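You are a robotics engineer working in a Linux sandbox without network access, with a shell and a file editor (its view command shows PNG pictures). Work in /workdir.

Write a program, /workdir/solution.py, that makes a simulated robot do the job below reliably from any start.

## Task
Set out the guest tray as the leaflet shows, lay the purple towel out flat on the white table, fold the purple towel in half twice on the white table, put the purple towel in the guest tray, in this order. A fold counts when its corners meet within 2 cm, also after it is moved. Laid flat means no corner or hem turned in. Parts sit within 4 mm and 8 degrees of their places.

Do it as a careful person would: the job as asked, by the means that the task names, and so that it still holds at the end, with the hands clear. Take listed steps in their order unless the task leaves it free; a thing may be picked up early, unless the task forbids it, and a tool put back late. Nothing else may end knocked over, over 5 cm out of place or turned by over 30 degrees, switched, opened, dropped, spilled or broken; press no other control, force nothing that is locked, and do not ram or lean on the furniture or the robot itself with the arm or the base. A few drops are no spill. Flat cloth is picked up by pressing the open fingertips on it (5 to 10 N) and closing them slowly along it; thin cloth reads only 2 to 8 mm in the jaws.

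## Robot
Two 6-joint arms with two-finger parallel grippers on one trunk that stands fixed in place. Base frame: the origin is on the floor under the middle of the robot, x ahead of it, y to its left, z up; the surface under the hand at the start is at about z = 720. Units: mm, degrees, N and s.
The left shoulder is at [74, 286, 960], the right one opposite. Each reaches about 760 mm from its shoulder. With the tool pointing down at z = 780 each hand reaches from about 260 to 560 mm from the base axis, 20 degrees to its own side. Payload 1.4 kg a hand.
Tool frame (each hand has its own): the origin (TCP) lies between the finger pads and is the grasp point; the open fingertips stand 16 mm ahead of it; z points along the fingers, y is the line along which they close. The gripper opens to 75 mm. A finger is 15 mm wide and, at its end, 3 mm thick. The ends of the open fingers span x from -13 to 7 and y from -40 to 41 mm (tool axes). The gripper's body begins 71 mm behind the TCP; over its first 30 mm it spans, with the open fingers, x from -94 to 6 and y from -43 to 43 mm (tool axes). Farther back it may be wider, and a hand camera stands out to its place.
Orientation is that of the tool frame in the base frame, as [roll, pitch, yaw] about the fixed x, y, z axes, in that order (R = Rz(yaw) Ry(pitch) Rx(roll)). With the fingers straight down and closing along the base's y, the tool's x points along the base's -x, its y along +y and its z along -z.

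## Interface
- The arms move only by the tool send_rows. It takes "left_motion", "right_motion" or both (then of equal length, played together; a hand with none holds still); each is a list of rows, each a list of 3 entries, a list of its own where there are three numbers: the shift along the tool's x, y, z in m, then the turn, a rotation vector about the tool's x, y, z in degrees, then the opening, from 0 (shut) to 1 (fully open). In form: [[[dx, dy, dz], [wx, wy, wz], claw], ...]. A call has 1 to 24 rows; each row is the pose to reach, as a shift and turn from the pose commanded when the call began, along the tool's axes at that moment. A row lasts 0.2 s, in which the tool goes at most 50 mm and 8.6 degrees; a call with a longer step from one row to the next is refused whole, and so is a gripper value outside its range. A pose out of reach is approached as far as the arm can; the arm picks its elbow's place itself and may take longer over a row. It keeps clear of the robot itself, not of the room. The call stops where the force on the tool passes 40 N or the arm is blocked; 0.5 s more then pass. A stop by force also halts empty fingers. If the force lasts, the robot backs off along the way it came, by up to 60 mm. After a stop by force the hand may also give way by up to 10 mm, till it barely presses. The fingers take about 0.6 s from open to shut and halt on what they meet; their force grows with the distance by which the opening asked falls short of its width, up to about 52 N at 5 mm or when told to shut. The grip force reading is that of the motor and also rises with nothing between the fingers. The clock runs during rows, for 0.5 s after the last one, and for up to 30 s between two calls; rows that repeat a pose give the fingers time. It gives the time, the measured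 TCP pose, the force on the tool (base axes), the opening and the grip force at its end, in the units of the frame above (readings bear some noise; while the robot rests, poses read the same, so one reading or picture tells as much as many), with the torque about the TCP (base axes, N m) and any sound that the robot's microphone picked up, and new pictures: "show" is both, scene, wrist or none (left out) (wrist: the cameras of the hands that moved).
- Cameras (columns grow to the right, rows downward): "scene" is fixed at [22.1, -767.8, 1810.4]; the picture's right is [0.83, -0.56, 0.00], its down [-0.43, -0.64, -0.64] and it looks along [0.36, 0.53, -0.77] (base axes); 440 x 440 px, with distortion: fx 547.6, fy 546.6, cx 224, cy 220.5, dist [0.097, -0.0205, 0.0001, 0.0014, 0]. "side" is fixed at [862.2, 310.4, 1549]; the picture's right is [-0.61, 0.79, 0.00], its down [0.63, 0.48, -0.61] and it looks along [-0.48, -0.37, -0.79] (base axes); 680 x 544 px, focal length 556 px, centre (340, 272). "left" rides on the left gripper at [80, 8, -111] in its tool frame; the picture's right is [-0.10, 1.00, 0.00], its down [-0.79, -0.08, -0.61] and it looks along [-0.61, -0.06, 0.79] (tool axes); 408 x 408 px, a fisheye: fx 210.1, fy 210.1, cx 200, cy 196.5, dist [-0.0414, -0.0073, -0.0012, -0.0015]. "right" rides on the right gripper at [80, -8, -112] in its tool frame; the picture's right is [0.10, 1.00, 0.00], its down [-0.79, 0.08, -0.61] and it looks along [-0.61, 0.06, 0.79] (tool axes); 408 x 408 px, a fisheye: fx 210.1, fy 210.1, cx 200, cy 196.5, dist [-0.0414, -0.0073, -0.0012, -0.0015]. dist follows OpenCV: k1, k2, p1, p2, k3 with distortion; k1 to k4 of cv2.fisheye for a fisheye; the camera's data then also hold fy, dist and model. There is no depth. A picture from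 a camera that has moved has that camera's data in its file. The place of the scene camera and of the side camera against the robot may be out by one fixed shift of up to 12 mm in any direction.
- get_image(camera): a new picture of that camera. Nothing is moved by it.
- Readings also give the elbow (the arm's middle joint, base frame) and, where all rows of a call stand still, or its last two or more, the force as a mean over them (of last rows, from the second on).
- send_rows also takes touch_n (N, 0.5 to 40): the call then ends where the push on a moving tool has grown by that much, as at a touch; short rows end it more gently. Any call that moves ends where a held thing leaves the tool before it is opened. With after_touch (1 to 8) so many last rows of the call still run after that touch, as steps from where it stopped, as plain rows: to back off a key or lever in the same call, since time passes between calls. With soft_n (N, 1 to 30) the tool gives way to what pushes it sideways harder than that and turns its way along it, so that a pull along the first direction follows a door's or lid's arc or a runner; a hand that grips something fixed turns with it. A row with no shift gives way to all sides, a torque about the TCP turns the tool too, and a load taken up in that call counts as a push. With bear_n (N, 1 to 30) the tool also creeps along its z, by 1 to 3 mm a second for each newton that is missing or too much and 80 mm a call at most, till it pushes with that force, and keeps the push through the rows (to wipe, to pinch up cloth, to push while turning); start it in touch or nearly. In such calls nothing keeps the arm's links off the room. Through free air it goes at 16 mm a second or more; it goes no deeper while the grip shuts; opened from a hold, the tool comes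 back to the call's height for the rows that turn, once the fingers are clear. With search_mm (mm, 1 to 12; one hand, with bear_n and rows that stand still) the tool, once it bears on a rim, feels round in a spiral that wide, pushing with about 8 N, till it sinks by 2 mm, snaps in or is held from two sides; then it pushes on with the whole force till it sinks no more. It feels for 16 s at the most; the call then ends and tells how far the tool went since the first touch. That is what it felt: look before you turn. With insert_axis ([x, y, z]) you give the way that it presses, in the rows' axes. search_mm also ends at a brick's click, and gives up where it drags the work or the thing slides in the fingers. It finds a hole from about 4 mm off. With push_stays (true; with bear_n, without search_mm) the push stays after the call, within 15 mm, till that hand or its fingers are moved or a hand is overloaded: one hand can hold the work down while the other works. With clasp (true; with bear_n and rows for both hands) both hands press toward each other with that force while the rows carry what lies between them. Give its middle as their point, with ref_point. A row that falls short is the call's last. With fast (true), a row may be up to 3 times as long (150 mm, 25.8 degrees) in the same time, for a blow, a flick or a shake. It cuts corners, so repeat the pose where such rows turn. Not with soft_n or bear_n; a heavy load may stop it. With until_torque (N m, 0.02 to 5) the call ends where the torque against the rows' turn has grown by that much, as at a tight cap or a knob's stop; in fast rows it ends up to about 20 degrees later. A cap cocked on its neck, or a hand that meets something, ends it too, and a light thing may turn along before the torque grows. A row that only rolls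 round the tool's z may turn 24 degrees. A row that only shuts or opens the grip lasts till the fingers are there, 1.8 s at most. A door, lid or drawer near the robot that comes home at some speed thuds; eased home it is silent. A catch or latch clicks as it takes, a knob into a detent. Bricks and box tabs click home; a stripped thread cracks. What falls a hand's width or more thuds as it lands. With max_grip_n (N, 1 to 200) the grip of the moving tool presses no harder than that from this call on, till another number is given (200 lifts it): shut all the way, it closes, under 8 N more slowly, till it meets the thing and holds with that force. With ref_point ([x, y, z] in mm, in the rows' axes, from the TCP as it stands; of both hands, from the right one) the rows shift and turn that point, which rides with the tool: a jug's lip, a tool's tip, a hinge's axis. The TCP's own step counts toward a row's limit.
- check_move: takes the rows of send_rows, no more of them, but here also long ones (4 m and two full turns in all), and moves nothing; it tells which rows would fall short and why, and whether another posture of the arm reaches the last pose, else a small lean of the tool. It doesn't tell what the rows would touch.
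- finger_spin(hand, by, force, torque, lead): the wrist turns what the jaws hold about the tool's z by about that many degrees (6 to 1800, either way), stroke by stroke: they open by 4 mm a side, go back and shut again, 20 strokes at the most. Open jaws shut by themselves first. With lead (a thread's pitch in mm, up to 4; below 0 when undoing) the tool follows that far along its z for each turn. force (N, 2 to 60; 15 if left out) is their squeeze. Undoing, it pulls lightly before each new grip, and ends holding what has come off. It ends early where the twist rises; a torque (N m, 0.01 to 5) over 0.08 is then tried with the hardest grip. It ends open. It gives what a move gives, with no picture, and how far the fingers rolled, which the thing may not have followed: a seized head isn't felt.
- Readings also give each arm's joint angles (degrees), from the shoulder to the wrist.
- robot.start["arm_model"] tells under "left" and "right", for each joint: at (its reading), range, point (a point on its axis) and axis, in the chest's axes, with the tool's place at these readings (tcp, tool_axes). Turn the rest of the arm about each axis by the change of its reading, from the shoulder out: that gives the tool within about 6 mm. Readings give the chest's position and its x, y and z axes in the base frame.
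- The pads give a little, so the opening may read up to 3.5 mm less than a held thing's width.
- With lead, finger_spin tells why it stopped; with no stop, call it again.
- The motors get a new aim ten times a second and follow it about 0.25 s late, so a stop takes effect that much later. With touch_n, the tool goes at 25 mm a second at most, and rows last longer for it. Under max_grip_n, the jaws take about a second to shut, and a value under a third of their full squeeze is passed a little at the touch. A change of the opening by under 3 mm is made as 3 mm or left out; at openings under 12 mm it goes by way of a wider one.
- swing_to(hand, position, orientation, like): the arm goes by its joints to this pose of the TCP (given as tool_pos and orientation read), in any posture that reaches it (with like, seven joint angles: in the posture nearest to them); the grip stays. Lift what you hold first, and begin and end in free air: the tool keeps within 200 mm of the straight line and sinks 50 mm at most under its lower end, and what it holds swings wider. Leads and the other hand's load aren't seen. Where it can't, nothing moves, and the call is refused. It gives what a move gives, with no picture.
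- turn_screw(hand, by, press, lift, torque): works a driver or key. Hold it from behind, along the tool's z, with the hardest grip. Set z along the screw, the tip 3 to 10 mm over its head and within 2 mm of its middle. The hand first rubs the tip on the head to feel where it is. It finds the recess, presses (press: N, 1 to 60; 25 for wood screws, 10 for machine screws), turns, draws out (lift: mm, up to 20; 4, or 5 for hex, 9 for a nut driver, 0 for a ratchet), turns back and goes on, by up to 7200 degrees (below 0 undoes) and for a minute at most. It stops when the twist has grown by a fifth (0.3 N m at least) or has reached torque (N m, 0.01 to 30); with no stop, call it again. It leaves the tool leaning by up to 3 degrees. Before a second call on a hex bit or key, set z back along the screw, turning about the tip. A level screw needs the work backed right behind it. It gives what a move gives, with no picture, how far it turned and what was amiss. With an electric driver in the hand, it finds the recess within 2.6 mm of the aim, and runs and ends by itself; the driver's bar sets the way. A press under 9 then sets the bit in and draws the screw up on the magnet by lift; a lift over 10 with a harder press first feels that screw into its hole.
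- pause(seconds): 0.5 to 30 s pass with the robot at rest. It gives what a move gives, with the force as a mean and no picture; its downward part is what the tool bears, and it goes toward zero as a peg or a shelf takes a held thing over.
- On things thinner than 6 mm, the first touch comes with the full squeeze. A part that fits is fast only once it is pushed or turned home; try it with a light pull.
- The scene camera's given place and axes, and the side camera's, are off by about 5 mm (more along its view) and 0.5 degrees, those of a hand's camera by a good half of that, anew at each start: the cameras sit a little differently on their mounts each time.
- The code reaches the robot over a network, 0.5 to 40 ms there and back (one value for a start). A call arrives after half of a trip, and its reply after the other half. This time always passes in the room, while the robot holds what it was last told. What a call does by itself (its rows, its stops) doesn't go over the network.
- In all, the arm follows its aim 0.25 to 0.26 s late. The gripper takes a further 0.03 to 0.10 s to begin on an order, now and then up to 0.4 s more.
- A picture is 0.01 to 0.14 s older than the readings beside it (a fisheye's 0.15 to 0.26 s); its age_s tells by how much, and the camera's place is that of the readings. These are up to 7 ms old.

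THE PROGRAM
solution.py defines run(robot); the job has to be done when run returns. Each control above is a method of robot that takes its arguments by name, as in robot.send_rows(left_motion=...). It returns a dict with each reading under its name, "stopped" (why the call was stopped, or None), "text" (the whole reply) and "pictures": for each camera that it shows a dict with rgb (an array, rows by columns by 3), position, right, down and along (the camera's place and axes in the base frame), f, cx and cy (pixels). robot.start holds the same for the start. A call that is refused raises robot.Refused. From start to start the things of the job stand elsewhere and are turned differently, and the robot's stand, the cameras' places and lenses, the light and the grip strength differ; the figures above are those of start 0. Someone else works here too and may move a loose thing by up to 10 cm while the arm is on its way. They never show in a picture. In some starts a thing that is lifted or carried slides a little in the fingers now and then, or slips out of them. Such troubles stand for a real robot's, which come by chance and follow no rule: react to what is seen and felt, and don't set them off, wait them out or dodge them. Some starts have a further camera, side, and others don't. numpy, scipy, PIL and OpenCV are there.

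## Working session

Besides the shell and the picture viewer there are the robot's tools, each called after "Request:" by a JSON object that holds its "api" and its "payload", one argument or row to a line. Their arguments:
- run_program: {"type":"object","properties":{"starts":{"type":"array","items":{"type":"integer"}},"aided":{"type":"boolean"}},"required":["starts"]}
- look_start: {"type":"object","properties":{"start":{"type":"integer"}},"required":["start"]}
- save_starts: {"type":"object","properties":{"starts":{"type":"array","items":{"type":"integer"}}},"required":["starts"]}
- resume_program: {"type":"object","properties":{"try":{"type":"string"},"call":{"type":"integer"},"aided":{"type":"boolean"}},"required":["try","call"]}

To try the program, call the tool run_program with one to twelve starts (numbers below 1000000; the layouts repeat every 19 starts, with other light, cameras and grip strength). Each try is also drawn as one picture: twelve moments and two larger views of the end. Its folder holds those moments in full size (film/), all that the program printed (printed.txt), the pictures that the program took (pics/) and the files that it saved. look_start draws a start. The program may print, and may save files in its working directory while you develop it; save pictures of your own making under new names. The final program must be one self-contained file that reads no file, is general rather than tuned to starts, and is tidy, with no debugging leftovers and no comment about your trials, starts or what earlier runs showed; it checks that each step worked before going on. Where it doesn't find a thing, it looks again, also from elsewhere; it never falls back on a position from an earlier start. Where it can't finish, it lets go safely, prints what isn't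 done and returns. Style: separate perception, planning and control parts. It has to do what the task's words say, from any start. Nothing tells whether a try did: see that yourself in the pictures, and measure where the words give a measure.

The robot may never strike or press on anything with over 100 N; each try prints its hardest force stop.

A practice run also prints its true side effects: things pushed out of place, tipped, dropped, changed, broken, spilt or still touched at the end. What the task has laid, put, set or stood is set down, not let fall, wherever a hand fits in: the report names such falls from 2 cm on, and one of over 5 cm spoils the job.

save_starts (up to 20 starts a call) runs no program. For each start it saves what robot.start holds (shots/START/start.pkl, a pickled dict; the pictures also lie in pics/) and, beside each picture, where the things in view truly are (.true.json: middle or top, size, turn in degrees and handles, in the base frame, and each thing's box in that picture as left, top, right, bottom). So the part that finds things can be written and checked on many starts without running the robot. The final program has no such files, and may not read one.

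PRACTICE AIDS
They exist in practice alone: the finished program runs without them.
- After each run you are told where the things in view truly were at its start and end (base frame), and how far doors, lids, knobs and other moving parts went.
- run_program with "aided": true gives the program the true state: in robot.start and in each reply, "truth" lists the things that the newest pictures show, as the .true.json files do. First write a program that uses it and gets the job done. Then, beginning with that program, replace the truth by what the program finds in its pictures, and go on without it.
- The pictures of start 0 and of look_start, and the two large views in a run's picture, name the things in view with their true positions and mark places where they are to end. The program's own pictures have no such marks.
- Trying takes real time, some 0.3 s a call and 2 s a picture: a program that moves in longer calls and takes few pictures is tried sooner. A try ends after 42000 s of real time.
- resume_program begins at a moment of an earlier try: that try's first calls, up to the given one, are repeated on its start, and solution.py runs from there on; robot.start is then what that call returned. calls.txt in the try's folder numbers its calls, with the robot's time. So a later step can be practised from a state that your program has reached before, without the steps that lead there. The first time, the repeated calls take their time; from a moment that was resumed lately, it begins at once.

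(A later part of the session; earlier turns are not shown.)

```bash
cd /workdir && cat src/j_control.py src/k_scene.py src/b_shapes_parts.py
```

```text
# =============================================================================
# Control: moving the true hands through the world
# =============================================================================

MOST_ROWS = 24
JOINT_STEP = vec(7.5, 7.5, 7.5, 7.5, 7.5, 10.0)


class Trouble(Exception):
    """A step did not work."""


def in_steps(starts, waypoints, stride, swing, least=1):
    """Poses for one row each, taking several hands together in straight lines through their waypoints."""
    rows = []
    for goals in waypoints:
        steps = [start.step_to(goal) for start, goal in zip(starts, goals)]
        count = max(least, *[math.ceil(max(norm(step[:3]) / stride, norm(step[3:]) / swing)) for step in steps])
        rows += [[start.blend(goal, (k + 1) / count) for start, goal in zip(starts, goals)] for k in range(count)]
        starts = goals
    return rows


@dataclass
class Aim:
    """What an arm is told: the pose as its motors read it, the opening, and how hard the fingertips press down.

    `wish` is the true pose that this is meant to bring about, `slack` the side of its friction that each joint
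    is on, and `spare` what else its aim needs to be ahead of it.
    """

    pose: Pose
    opening: float
    press: float = 0.0
    wish: Pose = None
    slack: np.ndarray = 0.0
    spare: np.ndarray = 0.0
    rows: int = 1


class Body:
    """The robot's controls, with its latest readings."""

    def __init__(self, robot):
        self.robot = robot
        self.left, self.right = Arm(self, "left"), Arm(self, "right")
        self.take(robot.start)

    def take(self, readings):
        self.readings = readings
        for arm in (self.left, self.right):
            arm.joints = arm.model.joints_of(readings, arm.side)
            arm.width = float(readings[arm.side + "_gripper_width"])
            arm.force = np.array(readings[arm.side + "_force"], float)

    def send(self, aims, **options):
        """Sends {arm: [aim for each row]}; gives why the call ended early, or None."""
        motions = {arm.side + "_motion": arm.rows_for(own) for arm, own in aims.items()}
        self.take(self.robot.send_rows(**motions, **options))
        ended = self.readings["stopped"] or next((key for key in self.readings if "out of reach" in key), None)
        for arm, own in aims.items():
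            arm.aim = own[-1]
            if ended:
                arm.aim = Aim(read_pose(self.readings, arm.side), own[-1].opening)
        return ended

    def move(self, goals, stride=35.0, swing=7.0, rows=1, dwell=0, opening=None, press=None, **options):
        """Takes {arm: [waypoints]} together in straight lines, in at least so many rows, while the opening and
        the press change evenly to the given ones. Gives why that ended early, or None."""
        arms = list(goals)
        count = max(len(own) for own in goals.values())
        waypoints = [[own[min(k, len(own) - 1)] for own in goals.values()] for k in range(count)]
        starts = [arm.stand for arm in arms]
        path = in_steps(starts, waypoints, stride, swing)
        if len(path) < rows:
            path = [[start.blend(goal, (k + 1) / rows) for start, goal in zip(starts, waypoints[-1])] for k in range(rows)]
        ramp = np.r_[np.arange(1, len(path) + 1) / len(path), np.ones(dwell)]
        path += [path[-1]] * dwell
        wishes = {}
        for k, arm in enumerate(arms):
            openings = arm.aim.opening + (0 if opening is None else opening - arm.aim.opening) * ramp
            presses = arm.aim.press + (0 if press is None else press - arm.aim.press) * ramp
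            wishes[arm] = list(zip([poses[k] for poses in path], openings, presses))
        done, ended = 0, None
        while done < len(path) and not ended:
            aims = {arm: [arm.aim] for arm in arms}
            for together in zip(*[arm.aims_for(wishes[arm][done:done + MOST_ROWS]) for arm in arms]):
                parts = in_steps([own[-1].pose for own in aims.values()], [[aim.pose for aim in together]], 48.0, 8.4,
                                 min(max(aim.rows for aim in together), 8))
                if len(aims[arms[0]]) + len(parts) > MOST_ROWS + 1:
                    break
                for k, (own, aim) in enumerate(zip(aims.values(), together)):
                    own += [replace(aim, pose=poses[k]) for poses in parts]
                done += 1
            ended = self.send({arm: own[1:] for arm, own in aims.items()}, **options)
        return ended

    def settle(self, goals, tolerance=1.0, tries=3, **options):
        """Takes out what the soft joints leave of the way to {arm: pose}."""
        for _ in range(tries):
            off = {arm: [goal] for arm, goal in goals.items() if norm((arm.pose.p - goal.p) * vec(1, 1, 0.5)) > tolerance}
            if off:
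                self.move(off, dwell=1, **options)

    def shift(self, arms, shift, **options):
        return self.move({arm: [arm.stand.shifted(shift)] for arm in arms}, **options)

    def jaws(self, arms, opening, **options):
        """Takes the fingers there with the hands at rest."""
        return self.send({arm: [replace(arm.aim, opening=opening)] for arm in arms}, **options)

    def pause(self, seconds):
        self.take(self.robot.pause(seconds=seconds))


class Arm:
    """One arm, spoken to in poses of its true hand in the world."""

    def __init__(self, body, side):
        start = body.robot.start
        self.body, self.side = body, side
        self.model = ArmModel(start, side)
        self.given_mount = read_pose(start, side).inverse() @ camera_pose(start["pictures"][side])
        self.mount = self.given_mount
        self.mount_errors, self.whites = [], []
        self.joints = self.width = self.force = None
        self.aim = Aim(read_pose(start, side), FULL_OPENING)

    @property
    def pose(self):
        return self.model.true_chain(self.joints)[0]

    @property
    def tip(self):
        return self.pose.outward(UP * FINGERTIP)

    @property
    def stand(self):
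        """Where the next move starts. Pressed fingertips stick, so their place tells little about the aim."""
        return self.aim.wish if self.aim.press else self.pose

    def aims_for(self, wishes):
        """Aims that take the true hand from where it is through these (pose, opening, press).

        Each joint keeps the lead that its aim has over it in free air. The lead is changed by what
        friction takes where the joint turns back, and by what the joint gives under the press.
        """
        model, joints, slack, spare = self.model, self.joints, self.aim.slack, self.aim.spare
        if self.aim.press:
            joints = self._joints_for(self.aim.wish, joints)
        else:
            told = model.solve(self.aim.pose, joints, model.chain)
            spare = 0.0 if told is None else told - joints - model.lead(joints, slack, 0.0)
        aims = []
        for pose, opening, press in wishes:
            before, joints = joints, self._joints_for(pose, joints)
            slack = np.clip(slack + (joints - before) / 0.15, -1, 1)
            told = model.chain(joints + spare + model.lead(joints, slack, press))[0]
            rows = int(np.max(np.abs(joints - before) / JOINT_STEP) + 0.9) or 1
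            aims.append(Aim(told, opening, press, pose, slack, spare, rows))
        return aims

    def _joints_for(self, pose, near):
        """Where the arm is too short for the pose, the hand leans outward till it gets there."""
        outward = direction(heading(pose.p - self.model.base))
        for lean in range(0, 50, 2):
            joints = self.model.solve(Pose(pose.p, turn(vec(outward[1], -outward[0], 0) * lean) @ pose.R), near)
            if joints is not None and self.model.to_stops(joints)[2:4].min() > 1.0:
                return joints
        raise Trouble(f"the {self.side} hand can't reach {np.round(pose.p)}")

    def move(self, *waypoints, **options):
        return self.body.move({self: waypoints}, **options)

    def shift(self, shift, **options):
        return self.move(self.stand.shifted(shift), **options)

    def settle(self, goal, **options):
        self.body.settle({self: goal}, **options)

    def jaws(self, opening, **options):
        return self.body.jaws([self], opening, **options)

    def ease_to(self, goal, tries=4):
        """Comes to a pose finely: each joint arrives the way that it will go on turning when the hand sinks."""
        for _ in range(tries):
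            joints = self._joints_for(goal, self.joints)
            higher = self._joints_for(goal.shifted(UP * 3), joints)
            run_up = self.model.true_chain(higher + np.where(higher - joints > 0.01, 0.4, -0.4))[0]
            ended = self.move(run_up, run_up, goal, stride=12, dwell=2)
            trace("  ease", goal.step_to(self.pose) * 10)  #dev
            if norm(self.pose.p - goal.p) > 10:
                ended = ended or "something is in its way"
            if ended or norm((self.pose.p - goal.p)[:2]) < 0.6:
                break
        return ended

    def can_reach(self, *waypoints):
        """Whether the robot would let the hand go through these poses to the last one."""
        aims = self.aims_for([(pose, self.aim.opening, 0.0) for pose in waypoints[-MOST_ROWS:]])
        reply = self.body.robot.check_move(**{self.side + "_motion": self.rows_for(aims)})
        "short" in reply["text"] and trace("  reach", reply["text"][26:150])  #dev
        return not any("would fall short" in key for key in reply)

    def rows_for(self, aims):
        steps = [self.aim.pose.inverse() @ aim.pose for aim in aims]
        return [[(step.p / 1000).tolist(), turn_vector(step.R).tolist(), float(np.clip(aim.opening / FULL_OPENING, 0, 1))]
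                for step, aim in zip(steps, aims)]

    def learn_touch(self, z):
        """The fingertips stand on something of this height."""
        before = self.pose
        self.model.learn_height(self.joints, vec(-6 * np.sign(before.R[2, 0]), 0, FINGERTIP), z)
        self.aim.wish = self.pose @ before.inverse() @ self.stand

    def picture(self):
        picture = self.body.robot.get_image(camera=self.side)["pictures"][self.side]
        return View(picture, self.pose @ self.mount, self.mount, self.width, self.whites)

    def learn_mount(self, view):
        errors = measure_mount(view, self.given_mount)
        if errors is not None:
            self.mount_errors.append(errors)
            self.mount = view.mount = self.given_mount.nudged(np.median(self.mount_errors, axis=0))


# =============================================================================
# The job: finding the tray, and teaching each arm where it truly is
# =============================================================================

# Places from the tray's middle, heights, yaws and leans; the last two of each hand are spares.
TEACHING_STATIONS = {
    "left": ((-20, 150, 890, -70, 10), (70, 130, 860, -20, 15), (20, 110, 900, 50, 0), (0, 170, 930, -40, 15), (0, 150, 900, 10, 0)),
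    "right": ((0, -120, 930, 0, 10), (0, -60, 880, -60, 0), (20, 0, 880, 30, 20), (-30, 130, 880, 80, 25), (0, 0, 940, 0, 0), (0, -80, 900, 45, 10)),
}


class Scene:
    """Where the tray and its board are. Every picture that shows the tray refines the model of its arm."""

    def __init__(self, body):
        self.body = body
        self.tray = self.board = None
        self.bay_taken = False

    def look(self, arm):
        view = arm.picture()
        fit = fit_tray(view, self.tray, vec(3, 3, 3, 0.6, 0.6, 0.6), (5, 3, 2, 2))
        if fit.share < 0.4 and fit.agreeing < 150 and self._find_moved_tray(view):
            return view
        if fit.agreeing > 45 and fit.share > 0.4:
            view.camera = view.camera.nudged(fit.values)
            arm.model.learn(arm.joints, arm.mount, view.camera, fit.information)
        return view

    def _find_moved_tray(self, view):
        rough = search_tray(view, self.tray.yaw + np.arange(-30.0, 31.0, 5.0))
        if rough is None:
            return False
        fit = fit_tray(view, rough, vec(15, 15, 1, 0.2, 0.2, 4), (10, 7, 5, 3, 2, 2))
        if fit.agreeing < 150 or fit.share < 0.6:
            return False
        tray = view.camera @ view.camera.nudged(fit.values).inverse() @ rough
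        self.tray = on_floor(tray.outward(UP * TRAY_TOP), tray.yaw)
        return True

    def sight_tray(self, arm):
        """Teaches an arm that may still be far off; tells whether its picture showed the tray."""
        view = arm.picture()
        arm.learn_mount(view)
        tray = self.tray or search_tray(view)
        if tray is None:
            return False
        for start in (view.camera, match_tray_area(view, tray)):
            view.camera = start
            for reaches in ((12, 9, 7, 5, 3, 2), (4, 3, 2, 2)):
                fit = fit_tray(view, tray, vec(60, 60, 60, 10, 10, 10), reaches)
                view.camera = view.camera.nudged(fit.values)
            if fit.agreeing > 130 and fit.share > 0.55:
                if self.tray is None:
                    self.tray, self.board = tray, tray @ on_floor(BOARD_MIDDLE)
                arm.model.learn(arm.joints, arm.mount, view.camera, fit.information)
                return True
        return False

    def find_tray(self):
        left, right = self.body.left, self.body.right
        if self.sight_tray(left) or self.sight_tray(right):
            return
        for y in (-200.0, -350.0, -80.0):
            right.move(Pose((380, y, 980), hand_axes()), dwell=2)
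            if self.sight_tray(right):
                return
        raise Trouble("the tray isn't found")

    def teach(self, arm):
        """Shows the tray to the hand's camera in several postures."""
        stations, seen = TEACHING_STATIONS[arm.side], 0
        for x, y, z, yaw, lean in stations:
            pose = in_reach(arm.model, self.tray.p + vec(x, y, z), yaw, lean)
            if arm.model.room(pose) > 2:
                arm.move(pose, dwell=2)
                seen += self.sight_tray(arm)
            if seen == len(stations) - 2:
                break
        if seen < 2:
            raise Trouble(f"the {arm.side} hand's camera doesn't show the tray clearly")

    def get_ready(self):
        left = self.body.left
        self.find_tray()
        self.teach(left)
        left.move(in_reach(left.model, (330, max(self.tray.p[1] + 450, 250), 930), 0.0, 10.0))
        self.teach(self.body.right)
        self.centre_on_robot()

    def centre_on_robot(self):
        """The tray was first placed by an arm that hadn't been taught; it is where both shoulders come out right."""
        models = [self.body.left.model, self.body.right.model]
        for _ in range(12):
            shift = -np.mean([model.errors[9:12] for model in models], axis=0) * vec(1, 1, 0)
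            self.tray, self.board = self.tray.shifted(shift), self.board.shifted(shift)
            for model in models:
                model.shift_sightings(shift)
@dataclass(frozen=True)
class Solid:
    """A box with rounded upright edges, or a cylinder, in a frame in the middle of its foot."""

    half: tuple
    rounding: float
    height: float

    @property
    def round(self):
        return self.rounding == self.half[0]

    def contour(self, z, inset=0.0, step=10.0):
        """Points all round at this height, so far inside the outer face."""
        angles = np.radians(np.arange(step / 2, 360.0, step))
        ways = np.c_[np.cos(angles), np.sin(angles)]
        flat = ways * max(self.rounding - inset, 0) + np.sign(ways) * (np.array(self.half) - max(self.rounding, inset))
        return np.c_[flat, np.full(len(flat), z)]

    def distance(self, points):
        """How far these points are outside of it."""
        flat = np.abs(points[..., :2]) - (np.array(self.half) - self.rounding)
        aside = np.linalg.norm(np.maximum(flat, 0), axis=-1) + np.minimum(flat.max(axis=-1), 0) - self.rounding
        beyond = np.abs(points[..., 2] - self.height / 2) - self.height / 2
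        return np.hypot(np.maximum(aside, 0), np.maximum(beyond, 0)) + np.minimum(np.maximum(aside, beyond), 0)


@dataclass(frozen=True)
class Shape(Solid):
    """A kind of part: its convex pieces as (paint, (height, inset) of their contours), and how it is held."""

    pieces: tuple
    grip: tuple
    grip_width: float
    openings: tuple


BOTTLE = Shape((15.5, 15.5), 15.5, 85.0,
               (("colour", ((0, 0.5), (2, 0), (18.5, 0))), ("white", ((18.5, 0), (49, 0))),
                ("colour", ((49, 0), (59, 0), (66, 1.3), (70, 5))), ("white", ((70, 5), (85, 5)))),
               (0.0, 0.0, 46.0), 31.0, (60.0, 46.0, 38.0))
DISH = Shape((39.7, 27.5), 9.0, 16.0, (("white", ((15.9, 0.5), (16, 0.5))), ("white", ((0, 2.7), (2, 1.7), (15.9, 0.5)))),
             (37.5, 0.0, 22.0), 4.0, (26.0, 16.0))
SOAP = Shape((31.2, 18.6), 6.7, 23.0, (("colour", ((2, 4.5), (3.3, 1.3), (6.5, 0), (18.5, 0), (21.7, 1.3), (23, 4.5))),),
             (0.0, 0.0, 30.5), 62.0, (75.0, 69.0))
JAR = Shape((24.2, 24.2), 24.2, 56.5, (("pads", ((3, 5.2), (43, 5.2))), ("glass", ((0, 0), (56.5, 0)))),
            (0.0, 0.0, 43.0), 48.0, (72.0, 62.0))
LID = Shape((24.5, 24.5), 24.5, 18.0, (("colour", ((6, 0), (17, 0), (18, 1))),), (0.0, 0.0, 21.0), 49.0, (72.0, 62.0))


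@dataclass(eq=False)
class Part:
    """A part with its seat in the tray's frame, and its pose where it was last seen.

    `depth` is how far it sinks below the rim of its seat, `hue_range` how far its colour may be from `hue`,
    and its least saturation. `base` is the part that it is set on, if any.
    """

    name: str
    shape: Shape
    seat: np.ndarray
    depth: float
    hue: float = None
    hue_range: tuple = None
    base: "Part" = None
    pose: Pose = None


def part_points(shape):
    return np.vstack([shape.contour(z, step=30.0) for z in np.linspace(0, shape.height, 4)])


def others_of(part, parts):
    """All but this part, the one that it is set on, and the one that is set on it."""
    return [other for other in parts if part not in (other, other.base) and other is not part.base]


def leaflet_parts():
    """The parts in the order in which the leaflet has them set out."""
    rings = [at_height(ring, TRAY_FLOOR) for ring in BOTTLE_RINGS]
    dish = Part("soap dish", DISH, at_height(DISH_FRAME, TRAY_FLOOR), 5.0)
    jar = Part("jar", JAR, at_height(JAR_RING, TRAY_FLOOR), 12.0)
    return [Part("shampoo bottle", BOTTLE, rings[0], 14.0, 106, (20, 0.28)),
            Part("conditioner bottle", BOTTLE, rings[1], 14.0, 218, (24, 0.28)),
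            Part("body wash bottle", BOTTLE, rings[2], 14.0, 20, (8, 0.42)),
            Part("lotion bottle", BOTTLE, rings[3], 14.0, 343, (22, 0.2)),
            dish, Part("soap", SOAP, dish.seat + UP * 5, 11.0, 52, (8, 0.35), dish),
            jar, Part("lid", LID, jar.seat + UP * 49.5, 6.5, 35, (8, 0.22), jar)]
```

```bash
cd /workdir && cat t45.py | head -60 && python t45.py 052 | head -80
```

```text
import sys,re,glob,numpy as np
def f(D): return str(np.round(D).astype(int).tolist()).replace(' ','').replace('],[','|').replace('[[','[').replace(']]',']')
rows=[];show=sys.argv[2].split(',') if len(sys.argv)>2 else ['FOLD2','STACKED','END']
for fn in glob.glob(f'runs/{sys.argv[1]}_start*/out.txt'):
    o=[fn.split('start')[1][:-8].rjust(3)];W=[]
    for l in open(fn):
        if 'CRASH' in l or 'STOPPED' in l: o.append(l[-40:].strip())
        if ' pinched ' in l: W.append('/'.join(re.findall(r'\] (\S+) \|',l)))
        m=re.search(r'TOWEL (\w+) (\[\[.*?\]\])',l)
        if not m: continue
        C=np.array(eval(m[2]),float)
        if m[1]=='FOLD1':
            v=(C[1]-C[0])[:2];v/=np.linalg.norm(v);A=np.array([[v[1],-v[0],0],[v[0],v[1],0],[0,0,1]]).T
            o.append('w'+','.join(W)+' 1:'+f(np.array([C[2]-C[1],C[3]-C[0]])@A));W=[]
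        elif m[1] in show:
            D=C[[1,2,3,0]]-C[1]
            D=D if m[1]!='FOLD2' else np.c_[-D[:,1],D[:,0],D[:,2]]
            H=np.linalg.norm(D[:,None,:2]-D[None,:,:2],axis=2)
            o.append(('w'+','.join(W)+' ')*bool(W)+m[1][0]+f(D[1:])+f'={H.max():.0f}');W=[]
    rows.append(' '.join(o))
print('(u hemward, v outward, z) bottom to top');print(*sorted(rows),sep='\n')
(u hemward, v outward, z) bottom to top
210 w3.9/5.7 1:[-3,-1,6|-5,9,12] w7.5/8.7 F[-3,4,5|-2,8,12|0,-7,23]=15 S[-5,2,4|-6,7,12|1,-8,24]=17 w12.0/11.4 E[-6,1,5|-5,6,21|-2,-4,22]=10
211 w5.4/2.7 1:[0,-5,6|-1,20,12] w7.5/8.2 F[0,-1,6|-1,0,12|1,-1,22]=2 S[-2,0,6|-3,1,12|0,0,20]=3 w11.2/11.6 E[-6,5,5|-8,7,11|-4,13,19]=14
212 w4.0/8.0 1:[-1,-1,10|-3,14,15] w8.0/8.4 F[-2,2,5|-3,2,11|0,-16,22]=18 S[-2,3,5|-4,4,11|-1,-16,22]=20 w9.6/11.6 E[-5,7,3|-11,13,20|-3,0,25]=17
214 w3.8/2.9 1:[6,-10,5|6,20,12] w8.1/6.7 F[5,-4,6|3,0,12|2,0,22]=6 S[2,-5,6|1,1,11|1,2,22]=7 w11.3/8.7 E[-4,10,5|-3,17,12|-3,22,29]=22
215 w3.9/5.7 1:[0,-2,6|-1,12,15] w7.2/8.7 F[-3,2,5|-3,9,11|-3,-3,25]=12 S[-3,4,5|-3,10,11|-4,-1,25]=11 w12.0/9.0 E[-7,9,5|-7,16,11|-4,5,21]=17
217 w7.2/3.0 1:[3,-3,5|-1,17,13] w8.1/9.0 F[2,2,5|3,4,18|5,3,27]=6 S[2,1,5|2,4,18|4,3,27]=5 w11.8/10.0 E[-3,5,4|-1,9,14|3,12,21]=12
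218 w7.1/7.1 1:[2,-4,6|3,14,12] w8.2/10.9 F[0,3,6|7,-8,16|8,-14,22]=19 S[-2,4,6|5,-6,15|9,-12,25]=19 w10.2/12.2 E[-5,0,10|3,-1,14|4,-5,19]=10
220 w7.2/3.0 1:[2,-5,6|-1,23,13] w6.6/8.7 F[1,-2,6|3,-8,12|4,-11,23]=12 S[0,0,6|1,-7,11|2,-9,23]=9 w13.2/12.0 E[-3,-1,6|-1,-1,11|-3,4,17]=5
221 w7.0/3.1 1:[3,1,5|-4,13,13] w7.5/8.8 F[2,4,5|3,2,12|2,-8,23]=12 S[1,6,5|0,5,11|-2,-7,22]=13 w12.1/8.4 E[-6,10,4|-4,10,10|-3,0,19]=12
222 w8.3/7.6 1:[4,-13,5|4,18,13] w7.7/8.1 F[3,-9,5|3,-4,12|0,-1,23]=9 S[1,-9,5|1,-2,12|-1,0,23]=9 w11.3/10.9 E[0,-8,5|5,0,10|6,6,17]=15
223 w7.5/5.4 1:[4,-5,5|12,19,13] w7.2/7.8 F[2,2,5|6,-1,11|-5,0,25]=11 S[2,1,5|4,-2,11|-7,2,25]=12 w12.0/9.3 E[-6,13,7|-6,15,15|-17,19,27]=25
226 w5.7/6.9 1:[4,-14,6|-3,19,12] w7.2/8.4 F[3,-10,5|-2,-12,13|1,-16,26]=16 S[1,-10,5|-4,-11,12|0,-14,23]=14 w11.1/10.8 E[3,-7,5|2,-9,11|-1,-3,17]=9
```

```bash
cd /workdir && cat t125.py && python t125.py 052 | head -60; cat exp/dev.py exp/whole.py
```

```text
import sys,re,glob,numpy as np,pickle
from dbg import *
for run in sys.argv[1:]:
  for fn in sorted(glob.glob(f'runs/{run}_start*/out.txt')):
    o=open(fn).read();m=list(re.finditer(r'seat soap \[',o))[0];L=o[:m.start()].split('\n')
    i=max(k for k,l in enumerate(L) if ' load ' in l);hand=([l for l in L if 'plan soap hand' in l] or ['hand ?'])[-1].split('hand')[1][:8]
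    D=[re.search(r'down (\S+) (\S+) (\S+)',l).groups() for l in L[i:] if ' down ' in l]
    op=[l for l in L[i:] if ' open ' in l][0]
    lg=logs(fn.split('/')[1]);T={}
    for _,_,r in lg:
        for t in r.get('truth',[]):T[t['name']]=t
    c=lambda n:np.array(T[n]['centre'][:2],float)
    print(run,fn[-11:-8],hand,*[f'{a}{b}F{eval(c_)[2]}' for a,b,c_ in D],op.split('|')[1][:32],o[m.end():m.end()+14],'s-dish',c('guest soap')-c('china soap dish'),'s-tray',(c('guest soap')-c('bamboo guest tray')-(-63.8,-114.2)).round(1))
052 210  -92 0 7 2.3[-30,-3]F0 2.4[-26,-7]F-1 0.4[-7,1]F6  err [0,0,1] seat [2,0,0] tilt 0 21,-16,-20] 1. s-dish [2. 1.] s-tray [1.8 0.2]
052 211  -91 0 7 2.1[-19,1]F3 2.2[-28,3]F2 0.6[-26,13]F9  err [0,1,1] seat [-1,0,0] tilt  -12,-11,-25] 0 s-dish [-2. -1.] s-tray [-1.2  0.2]
052 212  -91 24  2.9[-18,-1]F0 3.1[-8,-6]F-1 -0.7[-3,-4]F4  err [-1,0,0] seat [2,-1,0] tilt 23,-6,-6] 0.6  s-dish [ 1. -1.] s-tray [2.8 0.2]
052 214  -91 0 7 2.4[-32,5]F0 3.0[-26,0]F0 0.7[-17,-1]F6  err [0,0,1] seat [1,-1,0] tilt  6,-17,-21] 1.0 s-dish [ 0. -2.] s-tray [ 0.8 -0.8]
052 215  -91 8 6 1.9[-17,-1]F1 1.9[-36,3]F0 -1.2[-17,-4]F6  err [0,-2,-1] seat [0,2,0] tilt 0,1,-23] 1.5 0 s-dish [-1.  2.] s-tray [-0.2  2.2]
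052 217  -95 24  -1.0[-15,-4]F0 -1.2[-15,-4]F3  err [0,-1,-1] seat [-2,0,0] til 1401,-1499,-11 s-dish [-126.  260.] s-tray [-0.2  0.2]
052 218  -79 24  1.0[-15,-6]F2 1.2[-13,-9]F1 0.3[12,0]F6  err [-1,0,-1] seat [4,1,0] tilt 23,24,-16] 0.1 s-dish [5. 0.] s-tray [3.8 1.2]
052 220  -91 0 7 3.4[-21,-1]F0 2.5[-30,0]F0 -1.1[-1,-2]F5  err [1,0,-1] seat [1,-1,0] tilt 12,-26,-29] 0. s-dish [1. 0.] s-tray [ 0.8 -0.8]
052 221  -91 0 7 3.0[-14,4]F0 2.0[-29,7]F0 -0.4[-5,5]F6  err [0,-1,0] seat [0,1,0] tilt  3,-5,-27] 1.2  s-dish [0. 1.] s-tray [-0.2  1.2]
052 222  -91 0 7 2.0[-19,-2]F1 1.8[-29,-6]F1 -0.7[-5,-9]F5  err [0,-1,-1] seat [1,0,0] tilt 8,-15,-32] 1.8 s-dish [ 0. -1.] s-tray [0.8 0.2]
052 223  -99 0 7 3.2[-24,1]F1 3.3[-36,1]F1 -1.0[-11,-1]F3  err [0,0,-1] seat [1,0,0] tilt  14,-13,-22] 1. s-dish [1. 0.] s-tray [0.8 0.2]
052 226  -10 0 7 4.0[-14,5]F2 4.3[-18,-3]F-1 3.1[-13,-5]F7  err [0,0,4] seat [0,-1,0] tilt  4,-11,-14] 1.7 s-dish [0. 1.] s-tray [-0.2  0.2]
# ---------------------------------------------------------------- development harness
import os, pickle, builtins, traceback, copy
real_run = run
np.set_printoptions(precision=1, suppress=True, linewidth=220)
START = int(os.getcwd().split('start')[-1].split('_')[0]) if 'start' in os.getcwd() else 0
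VARIANT = START // 19
_out = open('out.txt', 'w') if 'runs' in os.getcwd() else None
def say(*a): builtins.print(*a, file=_out, flush=True)
def wall():
    open('.t', 'w').write('x'); return os.stat('.t').st_mtime
class Recorder:
    def __init__(s, robot):
        s.robot = robot; s.start = robot.start; s.Refused = robot.Refused; s.truth = {}; s.raw = {}; s.scene = s.frame = s.view = None; s.fv = open('views.pkl', 'wb'); s.n = 0; s.t0 = wall(); s.f = open('log.pkl', 'wb'); s.clock = 0
        s.keep('start', {}, robot.start)
    def keep(s, name, kw, res):
        for t in res.get('truth', []): s.raw[t['name']] = t
        if getattr(s.scene, 'centred', 0) and s.frame is None and 'bamboo guest tray' in s.raw:
            t = s.raw['bamboo guest tray']; s.frame = s.scene.tray @ on_floor(t['centre'], t['yaw'] + 90).inverse(); say('frame', s.scene.tray.p - at_height(t['centre'], 0), round(s.frame.yaw, 1))
        for k, t in s.raw.items():
            s.truth[k] = t if s.frame is None or 'centre' not in t else {**t, 'centre': s.frame.outward(t['centre']), 'yaw': t.get('yaw', 0) + s.frame.yaw, **({'own_corners': s.frame.outward(t['own_corners'])} if 'own_corners' in t else {})}
        s.clock = res.get('clock', s.clock); small = dict(res); s.flush_view()
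        if name != 'start': small['pictures'] = {k: {**p, 'rgb': cv2.imencode('.jpg', np.asarray(p['rgb']), [cv2.IMWRITE_JPEG_QUALITY, 97, cv2.IMWRITE_JPEG_SAMPLING_FACTOR, cv2.IMWRITE_JPEG_SAMPLING_FACTOR_444])[1].ravel()} for k, p in res.get('pictures', {}).items()}
        pickle.dump((name, kw, small), s.f); s.f.flush(); return res
    def flush_view(s):
        if s.view is not None and s.scene is not None and s.scene.tray is not None:
            n, side, v, hand, tag, truth = s.view
            pickle.dump(dict(n=n, side=side, camera=(v.camera.p, v.camera.R), mount=(v.mount.p, v.mount.R), opening=v.opening, hand=(hand.p, hand.R), tag=tag, tray=(s.scene.tray.p, s.scene.tray.R), truth=truth), s.fv); s.fv.flush()
        s.view = None
    def __getattr__(s, name):
        def call(**kw):
            s.n += 1
            res = s.keep(name, kw, getattr(s.robot, name)(**kw))
            odd = [f'{k}:{str(v)[:70]}' for k, v in res.items() if ('short' in k or 'sound' in k or 'reach' in k) and v]
            if res.get('stopped') or odd: say(f'   #{s.n} t={s.clock}', (res.get('stopped') or '')[:90], odd or '')
            return res
        return call
    def mark(s, *a): say(f'#{s.n} t={s.clock:.0f} w={wall() - s.t0:.0f}', *a)
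    def state(s, body, scene):
        pickle.dump(dict(n=s.n, tray=(scene.tray.p, scene.tray.R), board=(scene.board.p, scene.board.R), truth=s.truth, start={k: v for k, v in s.start.items() if k != 'pictures'} | {'pictures': {k: {**p, 'rgb': None} for k, p in s.start['pictures'].items()}},
                         **{a.side: (a.aim.pose.p, a.aim.pose.R, a.aim.opening, a.aim.press, a.aim.slack, a.model.errors, a.model.sightings, a.mount.p, a.mount.R) for a in (body.left, body.right)}), open(f'state{s.n}.pkl', 'wb'))
    def towel(s, tag='', cam=None):
        if cam: s.get_image(camera=cam)
        if 'purple towel' not in s.truth: return s.mark('STAGE', tag)
        t = s.truth['purple towel']; C = np.array(t['own_corners'])
        s.mark('TOWEL', tag, np.round(C).astype(int).tolist(), 'sides', np.linalg.norm(C - np.roll(C, -1, 0), axis=1).astype(int), 'top', t['top_z'], 'open', t['lies_open']); return C
REC = []
def fmt(a):
    if isinstance(a, (tuple, list)) and any(isinstance(b, np.ndarray) for b in a): return ' '.join(fmt(b) for b in a) + ' |'
    return str(np.round(a).astype(int).tolist()).replace(' ', '') if isinstance(a, np.ndarray) else str(a).replace(', ', ',')
NAMES={'shampoo bottle':'small shampoo bottle','conditioner bottle':'small conditioner bottle','body wash bottle':'small body wash bottle','lotion bottle':'small lotion bottle','soap dish':'china soap dish','soap':'guest soap','jar':'cotton pad jar','lid':'wooden jar lid'}
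def trace(*a, truth=False, part=None):
    t = REC[0].truth.get('purple towel') if truth else None; more = ['TRUE', fmt(np.array(t['own_corners'])), t['lies_open']] if t else []
    if part is not None and NAMES[part.name] in REC[0].truth:
        q = REC[0].truth[NAMES[part.name]]; T = REC[0].truth['bamboo guest tray']['centre']; c = at_height(q['centre'], q['foot_top_z'][0])
        more = ['| err', fmt(part.pose.outward(UP * part.shape.height / 2) - q['centre']), 'seat', fmt(c - at_height(T, 0) - part.seat), 'tilt', q['tilt']]
    REC[0].mark(*[fmt(round(b, 1) if isinstance(b, float) else b) for b in a], *more)
def keep_tags(rec, scene):
    tags = {}; look = scene.look
    def tagged(arm):
        v = look(arm); import sys; f = sys._getframe(2); w = f.f_locals.get('self'); p = f.f_locals.get('wanted') or f.f_locals.get('part') or getattr(w, 'load', None)
        if arm.side == 'right':
            tags[rec.n] = (f.f_code.co_name, p and p.name, v.camera.p, v.camera.R, v.mount.p, v.mount.R, v.opening, arm.pose.p, arm.pose.R, scene.tray.p, dict(rec.truth)); pickle.dump(tags, open('tags.pkl', 'wb'))
        return v
    scene.look = tagged
def begin(robot, teach=('left', 'right')):
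    rec = Recorder(robot); REC[:] = [rec]; body = Body(rec); scene = Scene(body); L, R = body.left, body.right
    if rec.truth:
        t = rec.truth['bamboo guest tray']['centre']; scene.tray = on_floor(t); scene.board = scene.tray @ on_floor(BOARD_MIDDLE)
    rec.fake = getattr(type(robot), 'fake', False)
    if rec.fake: scene.sight_tray = lambda arm: True; scene.look = lambda arm: arm.picture()
    scene.get_ready()
    rec.mark('taught')
    return rec, body, scene, L, R
def resumed(robot, path):
    S = pickle.load(open(path, 'rb')); now = robot.start; rec = Recorder(robot); REC[:] = [rec]; rec.start = S['start']; rec.truth = {**S['truth'], **rec.truth}; rec.fake = False
    body = Body(rec); scene = Scene(body); scene.tray = Pose(*S['tray']); scene.board = Pose(*S['board'])
    for a in (body.left, body.right):
        v = S[a.side]; a.aim = Aim(Pose(v[0], v[1]), v[2], slack=v[4]); a.model.errors, a.model.sightings, a.mount = v[5], v[6], Pose(v[7], v[8])
    body.pause(0.5)
    return rec, body, scene, body.left, body.right
_picture, _scene_init = Arm.picture, Scene.__init__
def picture(arm):
    import sys; v = _picture(arm); f = sys._getframe(1); tag = []
    while f and len(tag) < 5: tag.append(f.f_code.co_name); f = f.f_back
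    if REC: REC[0].view = (REC[0].n, arm.side, v, arm.pose, tag, dict(REC[0].truth))
    return v
def scene_init(s, body): _scene_init(s, body); REC[0].scene = s
Arm.picture, Scene.__init__ = picture, scene_init
_centre = Scene.centre_on_robot
def centre(s): s.first = s.tray; _centre(s); s.centred = 1
Scene.centre_on_robot = centre
def whole(robot):
    rec = Recorder(robot); REC[:] = [rec]; rec.fake = getattr(type(robot), 'fake', False)
    if rec.fake: fake_all(rec)
    real_run(rec); rec.mark('DONE'); rec.flush_view()
def fake_all(rec):
    def ready(scene):
        scene.tray = on_floor(rec.truth['bamboo guest tray']['centre']); scene.board = scene.tray @ on_floor(BOARD_MIDDLE)
    Scene.find_tray = ready; Scene.sight_tray = lambda s, arm: True; Scene.look = lambda s, arm: arm.picture()
    def true(p):
        t = rec.truth[NAMES[p.name]]; return on_floor(t['centre'], t['yaw'] + 90, t['foot_top_z'][0])
    G = globals(); G['locate'] = lambda p, *s: p.pose or true(p); G['fit_part'] = lambda s, p, pose, *a: Sighting(pose, 100, 100, .5)
    TrayWork.on_seat = lambda w, p, pose, *a: norm((pose.p - w.seat_of(p).p)[:2]) < 9; take = TrayWork.take
    def t(w, p, g):
        R = w.arm; jaws = R.jaws
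        def j(o, **k): jaws(g.width); R.width = g.width
        R.jaws = j; take(w, p, g); R.jaws = jaws
    TrayWork.take = t
    if os.environ.get('NOPARTS'): TrayWork.set_out = lambda w: None
    seq = []
    def rect(c, hx, hy, h=0, hems=(True, False)): return Outline([np.array(c) + turned(vec(a * hx, b * hy), h) for a, b in ((1, -1), (1, 1), (-1, 1), (-1, -1))], 1, hems)
    def find(*a):
        if not seq:
            p = Workplace(rec.scene.board); C = np.array(rec.truth['purple towel']['own_corners'])[:, :2]
            seq.extend([Outline(C, 1, (True, False)), rect((p.near + 205, p.middle), 205, 135), rect((394, p.middle), 102, 135), rect((432, p.middle + 90), 102, 135, -43), rect(p.turned, 135, 102, 4, (False, True)),
                        rect((392, p.turned[1]), 68, 102, 0, (False, True)), rect(p.stacked + 25, 68, 102, 38, (False, True)), rect(p.stacked + vec(*eval(os.environ.get('OFF', '0,0'))), 102, 68, p.stacked_heading + float(os.environ.get('DH', 0))), rect(rec.scene.tray.p[:2] + BAY, 102, 68)])
            if C[:2, 0].mean() < p.far - 30: seq.insert(1, rect((p.far - 120, p.middle), 120, 135))
        return seq.pop(0)
    G['find_towel'] = find; ClothSight.edge = ClothSight.stripe = lambda *a, **k: None; ClothSight.corner = lambda s, guess, *a: guess; ClothSight.hems_beyond = lambda *a: 0.0
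def run(robot):
    try: globals().get('experiment', whole)(robot)
    except Exception: say('CRASH', *[l.split(', ', 1)[-1][:150] for l in traceback.format_exc().split('\n')[1:] if l.startswith('  File') or not l.startswith(' ')][-6:]); builtins.print('failed, see out.txt')
```

```bash
cd /workdir && for s in 217 212 218; do echo == $s; awk '/plan soap hand/{p=1} p{print} /plan jar/{if(p) exit}' runs/052_start$s/out.txt | grep -v "ease" | cut -c1-170 | head -24; done; cat src/i0_part_plan.py | sed -n 1,110p
```

```text
== 217
#152 t=266 w=933 plan soap hand -95 24 69.0 to [281,-280,739] 0 0
#154 t=271 w=945   watch soap [-7,-7,0] | err [-1,-1,0] seat [-25,-188,-11] tilt 0
#156 t=273 w=952   watch soap [1,-7,0] | err [-1,-2,1] seat [-25,-188,-11] tilt 0
#162 t=280 w=968 shut 61.6 [-3,5,10] | err [-1,-2,0] seat [-25,-188,-11] tilt 0
#166 t=285 w=992   load 79 87 [-71,2,270] bias [-7,7,3] | err [0,0,-2] seat [-1,-1,41] tilt 1
#168 t=288 w=1001   load 80 88 [-55,3,246] bias [-2,2,5] | err [0,0,-1] seat [1,0,19] tilt 2
#172 t=294 w=1023 down 2.1 [-9,-13] [0,1,0]
#173 t=295 w=1028 down 2.2 [-17,-14] [0,0,0]
#174 t=297 w=1033 down 0.5 [12,7] [0,-1,3]
#175 t=302 w=1057 open 64.6 | err [1,-1,2] seat [1,2,0] tilt 0
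#179 t=309 w=1083 check 1 137 | err [-18,1,-112] seat [20,0,107] tilt 21
#180 t=309 w=1098 plan jar hand -34 0 72.0 to [409,-280,734] 0 0
== 212
#153 t=271 w=982 plan soap hand -91 24 69.0 to [302,-375,739] 0 0
#155 t=277 w=993   lost jar 33 181
#155 t=277 w=994   watch soap [2,-13,0] | err [0,-2,1] seat [-51,-169,-11] tilt 0
#157 t=279 w=1002   watch soap [-3,6,0] | err [-1,-1,1] seat [-51,-169,-11] tilt 0
#162 t=284 w=1021 shut 61.6 [-1,11,6] | err [-2,-1,1] seat [-50,-169,-11] tilt 0
#166 t=290 w=1045   load 69 72 [88,0,272] bias [0,0,0] | err [0,1,-1] seat [1,1,39] tilt 0
#168 t=292 w=1055   load 61 69 [87,-1,274] bias [0,0,0] | err [0,0,-1] seat [1,-1,17] tilt 1
#170 t=296 w=1067 down 2.9 [-18,-1] [0,1,0]
#171 t=297 w=1071 down 3.1 [-8,-6] [0,0,-1]
#172 t=298 w=1077 down -0.7 [-3,-4] [0,0,4]
#173 t=304 w=1104 open 66.2 | err [-1,0,0] seat [2,-1,0] tilt 0
#175 t=306 w=1111   seat soap [23,-6,-6] 0.6 -1
#175 t=306 w=1111 check 38 39 | err [-2,-1,0] seat [3,0,0] tilt 0
#175 t=306 w=1111   seat soap [23,-6,-6] 0.6 -1
#176 t=306 w=1125 plan jar hand -44 0 72.0 to [429,-375,734] 0 0
== 218
#160 t=288 w=1012 plan soap hand -79 24 69.0 to [390,-177,739] 0 0
#162 t=293 w=1025   watch soap [17,16,0] | err [1,2,0] seat [-24,-190,-11] tilt 0
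#164 t=296 w=1032   watch soap [1,17,0] | err [1,4,0] seat [-24,-190,-11] tilt 0
#170 t=302 w=1053 shut 61.2 [-1,9,-1] | err [0,4,-1] seat [-23,-190,-11] tilt 0
#175 t=315 w=1101   load 89 98 [71,1,315] bias [0,0,0] | err [-1,0,-2] seat [2,3,40] tilt 0
#177 t=317 w=1109   load 96 96 [68,1,319] bias [6,7,-18] | err [-1,1,0] seat [0,0,15] tilt 1
#180 t=322 w=1125 down 1.0 [-15,-6] [-1,-1,2]
#181 t=323 w=1131 down 1.2 [-13,-9] [0,0,1]
#182 t=325 w=1139 down 0.3 [12,0] [0,0,6]
#183 t=326 w=1146 open 75.1 | err [-1,0,-1] seat [4,1,0] tilt 0
#185 t=328 w=1153   seat soap [23,24,-16] 0.1 0
#185 t=328 w=1153 check 67 67 | err [-1,0,-1] seat [4,1,0] tilt 0
#185 t=328 w=1153   seat soap [23,24,-16] 0.1 0
#186 t=328 w=1165 plan jar hand -3 0 72.0 to [517,-177,734] 0 0


# =============================================================================
# Planning: the parts
# =============================================================================

MOST_LEAN = 62.0
EASING_OPENING = 36.0


def hand_points(opening):
    """Points over the fingers, the gripper's body and its camera, in the tool frame."""
    points = []
    for z in np.arange(FINGERTIP, -66.0, -6.0):
        back = min(np.interp(-z, -FINGER_Z, FINGER_BACK_X), -12.0)
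        thick = max(np.interp(-z, -FINGER_Z, FINGER_OUTER_Y), 3.0)
        points += [(x, side * (opening / 2 + y), z) for x in np.linspace(back, FINGER_FRONT_X - 2, 3 + int(-back / 14))
                   for y in (0, thick) for side in (1, -1)]
    points += [(x, y, -71) for x in np.linspace(-94, 10, 8) for y in np.linspace(-50, 50, 7)]
    points += [(x, y, -94) for x in np.linspace(30, 105, 6) for y in np.linspace(-30, 30, 5)]
    points += [(-94, y, z) for y in np.linspace(-45, 45, 5) for z in np.arange(-91, -200, -20)]
    points += [(x, y, -160) for x in (-40, 20, 105) for y in (-50, 0, 50)]
    return np.array(points, float)


def clear_of_trunk(hand):
    """How far the gripper keeps in front of the robot's trunk, with room to turn."""
    points = hand.outward([(x, y, z) for x in (-94, 105) for y in (-42, 42) for z in (-90, -200)])
    return np.maximum(points[:, 0] - 178, np.abs(points[:, 1]) - 470).min()


def clear_of_pedestal(hand):
    """How far the gripper keeps off the block that the trunk stands on."""
    x, y, z = hand.outward([(x, y, z) for x in (-76, 8) for y in (-59, 59) for z in (-71, -110)]
                           + [(x, 0, z) for x in (50, 85) for z in (-105, -140)] + [(0, -40, 10), (0, 40, 10)]).T
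    return np.max([x - 170, np.abs(y) - 470, z - 875], axis=0).min()


def swing_of(model, hand):
    """The hand's yaw, counted through the middle of the range of its wrist."""
    outward = heading(hand.p - model.base)
    return outward + wrap(heading(hand.R[:, 1]) - 90 - outward)


def way_between(model, start, goal):
    """Poses from start to goal that turn the hand the way that its wrist can, and keep it clear of the trunk."""
    swing = swing_of(model, goal) - swing_of(model, start)
    unswung = Pose(goal.p, turn(UP * -swing) @ goal.R)
    count = 1 + int(max(abs(swing) / 20, norm(start.step_to(unswung)[3:]) / 20, norm(goal.p - start.p) / 60))
    poses = [start.blend(unswung, k / count).nudged(np.r_[0, 0, 0, UP * swing * k / count]) for k in range(1, count)]
    return [pose.shifted(vec(max(-clear_of_trunk(pose), 0), 0, 0)) for pose in poses] + [goal]


class Surroundings:
    """What the right hand and its load have to keep clear of. The leaflet leans behind the board and these points."""

    def __init__(self, scene, parts, before_leaflet=()):
        self.board, self.tray, self.bay_taken = scene.board, scene.tray, scene.bay_taken
        self.leaflet_x = max([BOARD_HALF[0] + 15] + [self.board.inward(point)[0] for point in before_leaflet])
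        self.things = standing_solids(scene.tray, parts)
        self.solids = self.things + [
            (scene.board.shifted(UP * (TABLE - 100)), Solid(BOARD_HALF + 500, 0.0, 100.0)),
            (scene.board.shifted(UP * TABLE), Solid(BOARD_HALF, 0.0, BOARD - TABLE)),
            (scene.tray.shifted(UP * BOARD), Solid(TRAY_HALF, 0.0, TRAY_FLOOR - BOARD))]
        self.solids += [(scene.tray @ on_floor(ring, z=TRAY_FLOOR), Solid((radius, radius), radius, 14.0))
                        for ring, radius in [(ring, 19.4) for ring in BOTTLE_RINGS] + [(JAR_RING, 28.2)]]
        self.solids.append((scene.tray @ on_floor(DISH_FRAME, z=TRAY_FLOOR), Solid(DISH_FRAME_HALF, 0.0, 4.0)))

    def distance(self, points):
        return min(solid.distance(pose.inward(points)).min() for pose, solid in self.solids)

    def gap(self, points):
        """The least distance of these points from the things and from the leaflet."""
        x, _, z = self.board.inward(points).T
        return min((self.leaflet_x + 0.5 * np.maximum(z - TABLE, 70) - x).min(), self.distance(points))

    def way_over(self, model, points, start, goal, margin):
        """Poses that take these points on the hand up, across at the least height that clears all, and down."""
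        way = [at_level(pose, 0.0) for pose in [start] + way_between(model, start, goal)]
        swept = np.vstack([a.blend(b, share).outward(points) for a, b in zip(way, way[1:]) for share in np.linspace(0, 1, 6)])
        z = min(start.p[2], goal.p[2])
        while z < 930 and self.distance(swept + UP * z) < margin:
            z += 5
        across = [at_level(pose, z) for pose in way]
        return [at_level(start, max(z, start.p[2]))] + across[1:-1] + [at_level(goal, max(z, goal.p[2])), goal]

    def free_spots(self, part):
        """Places away from where it is now where a part can be set aside, the roomiest first."""
        def crowding(spot):
            room = min(solid.distance(pose.inward(spot.p + UP * 12)) for pose, solid in self.things)
            return abs(spot.p[0] - 380) / 20 - min(room, 100.0) + max(100 - norm(spot.p - part.pose.p), 0) * upright

        upright = tilt_of(part.pose) < 40
        spots = [self.board @ on_floor((x, y), z=BOARD) for x in range(-90, 130, 20) for y in range(-200, -110, 20)]
        if not self.bay_taken:
            spots += [self.tray @ on_floor((x, y), z=TRAY_FLOOR) for x in range(-70, 90, 35) for y in (35, 70)]
        if part.hue is not None:
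            spots += [self.board @ on_floor((x, -305), z=TABLE) for x in range(-70, 90, 35)]
        return sorted(spots, key=crowding)[:9:3]

    def lying_spots(self, part, shoulder):
        """Poses to lay a toppled part down in, its top toward the shoulder: from there the hand can stand it up."""
        lying = Pose(vec(-part.shape.height / 2, 0, part.shape.half[0]), turn([0, 90, 0]))
        spots = [Pose(spot.p) @ on_floor((0, 0), heading(shoulder - spot.p) + askew) @ lying
                 for spot in self.free_spots(part)[:2] for askew in (0, 35, -35, 70, -70)]
        return [spot for spot in spots if tilt_of(part.pose) > 40 and norm(spot.R[:, 2] - part.pose.R[:, 2]) + norm(spot.p - part.pose.p) / 100 > 0.5]


@dataclass
class Grasp:
```

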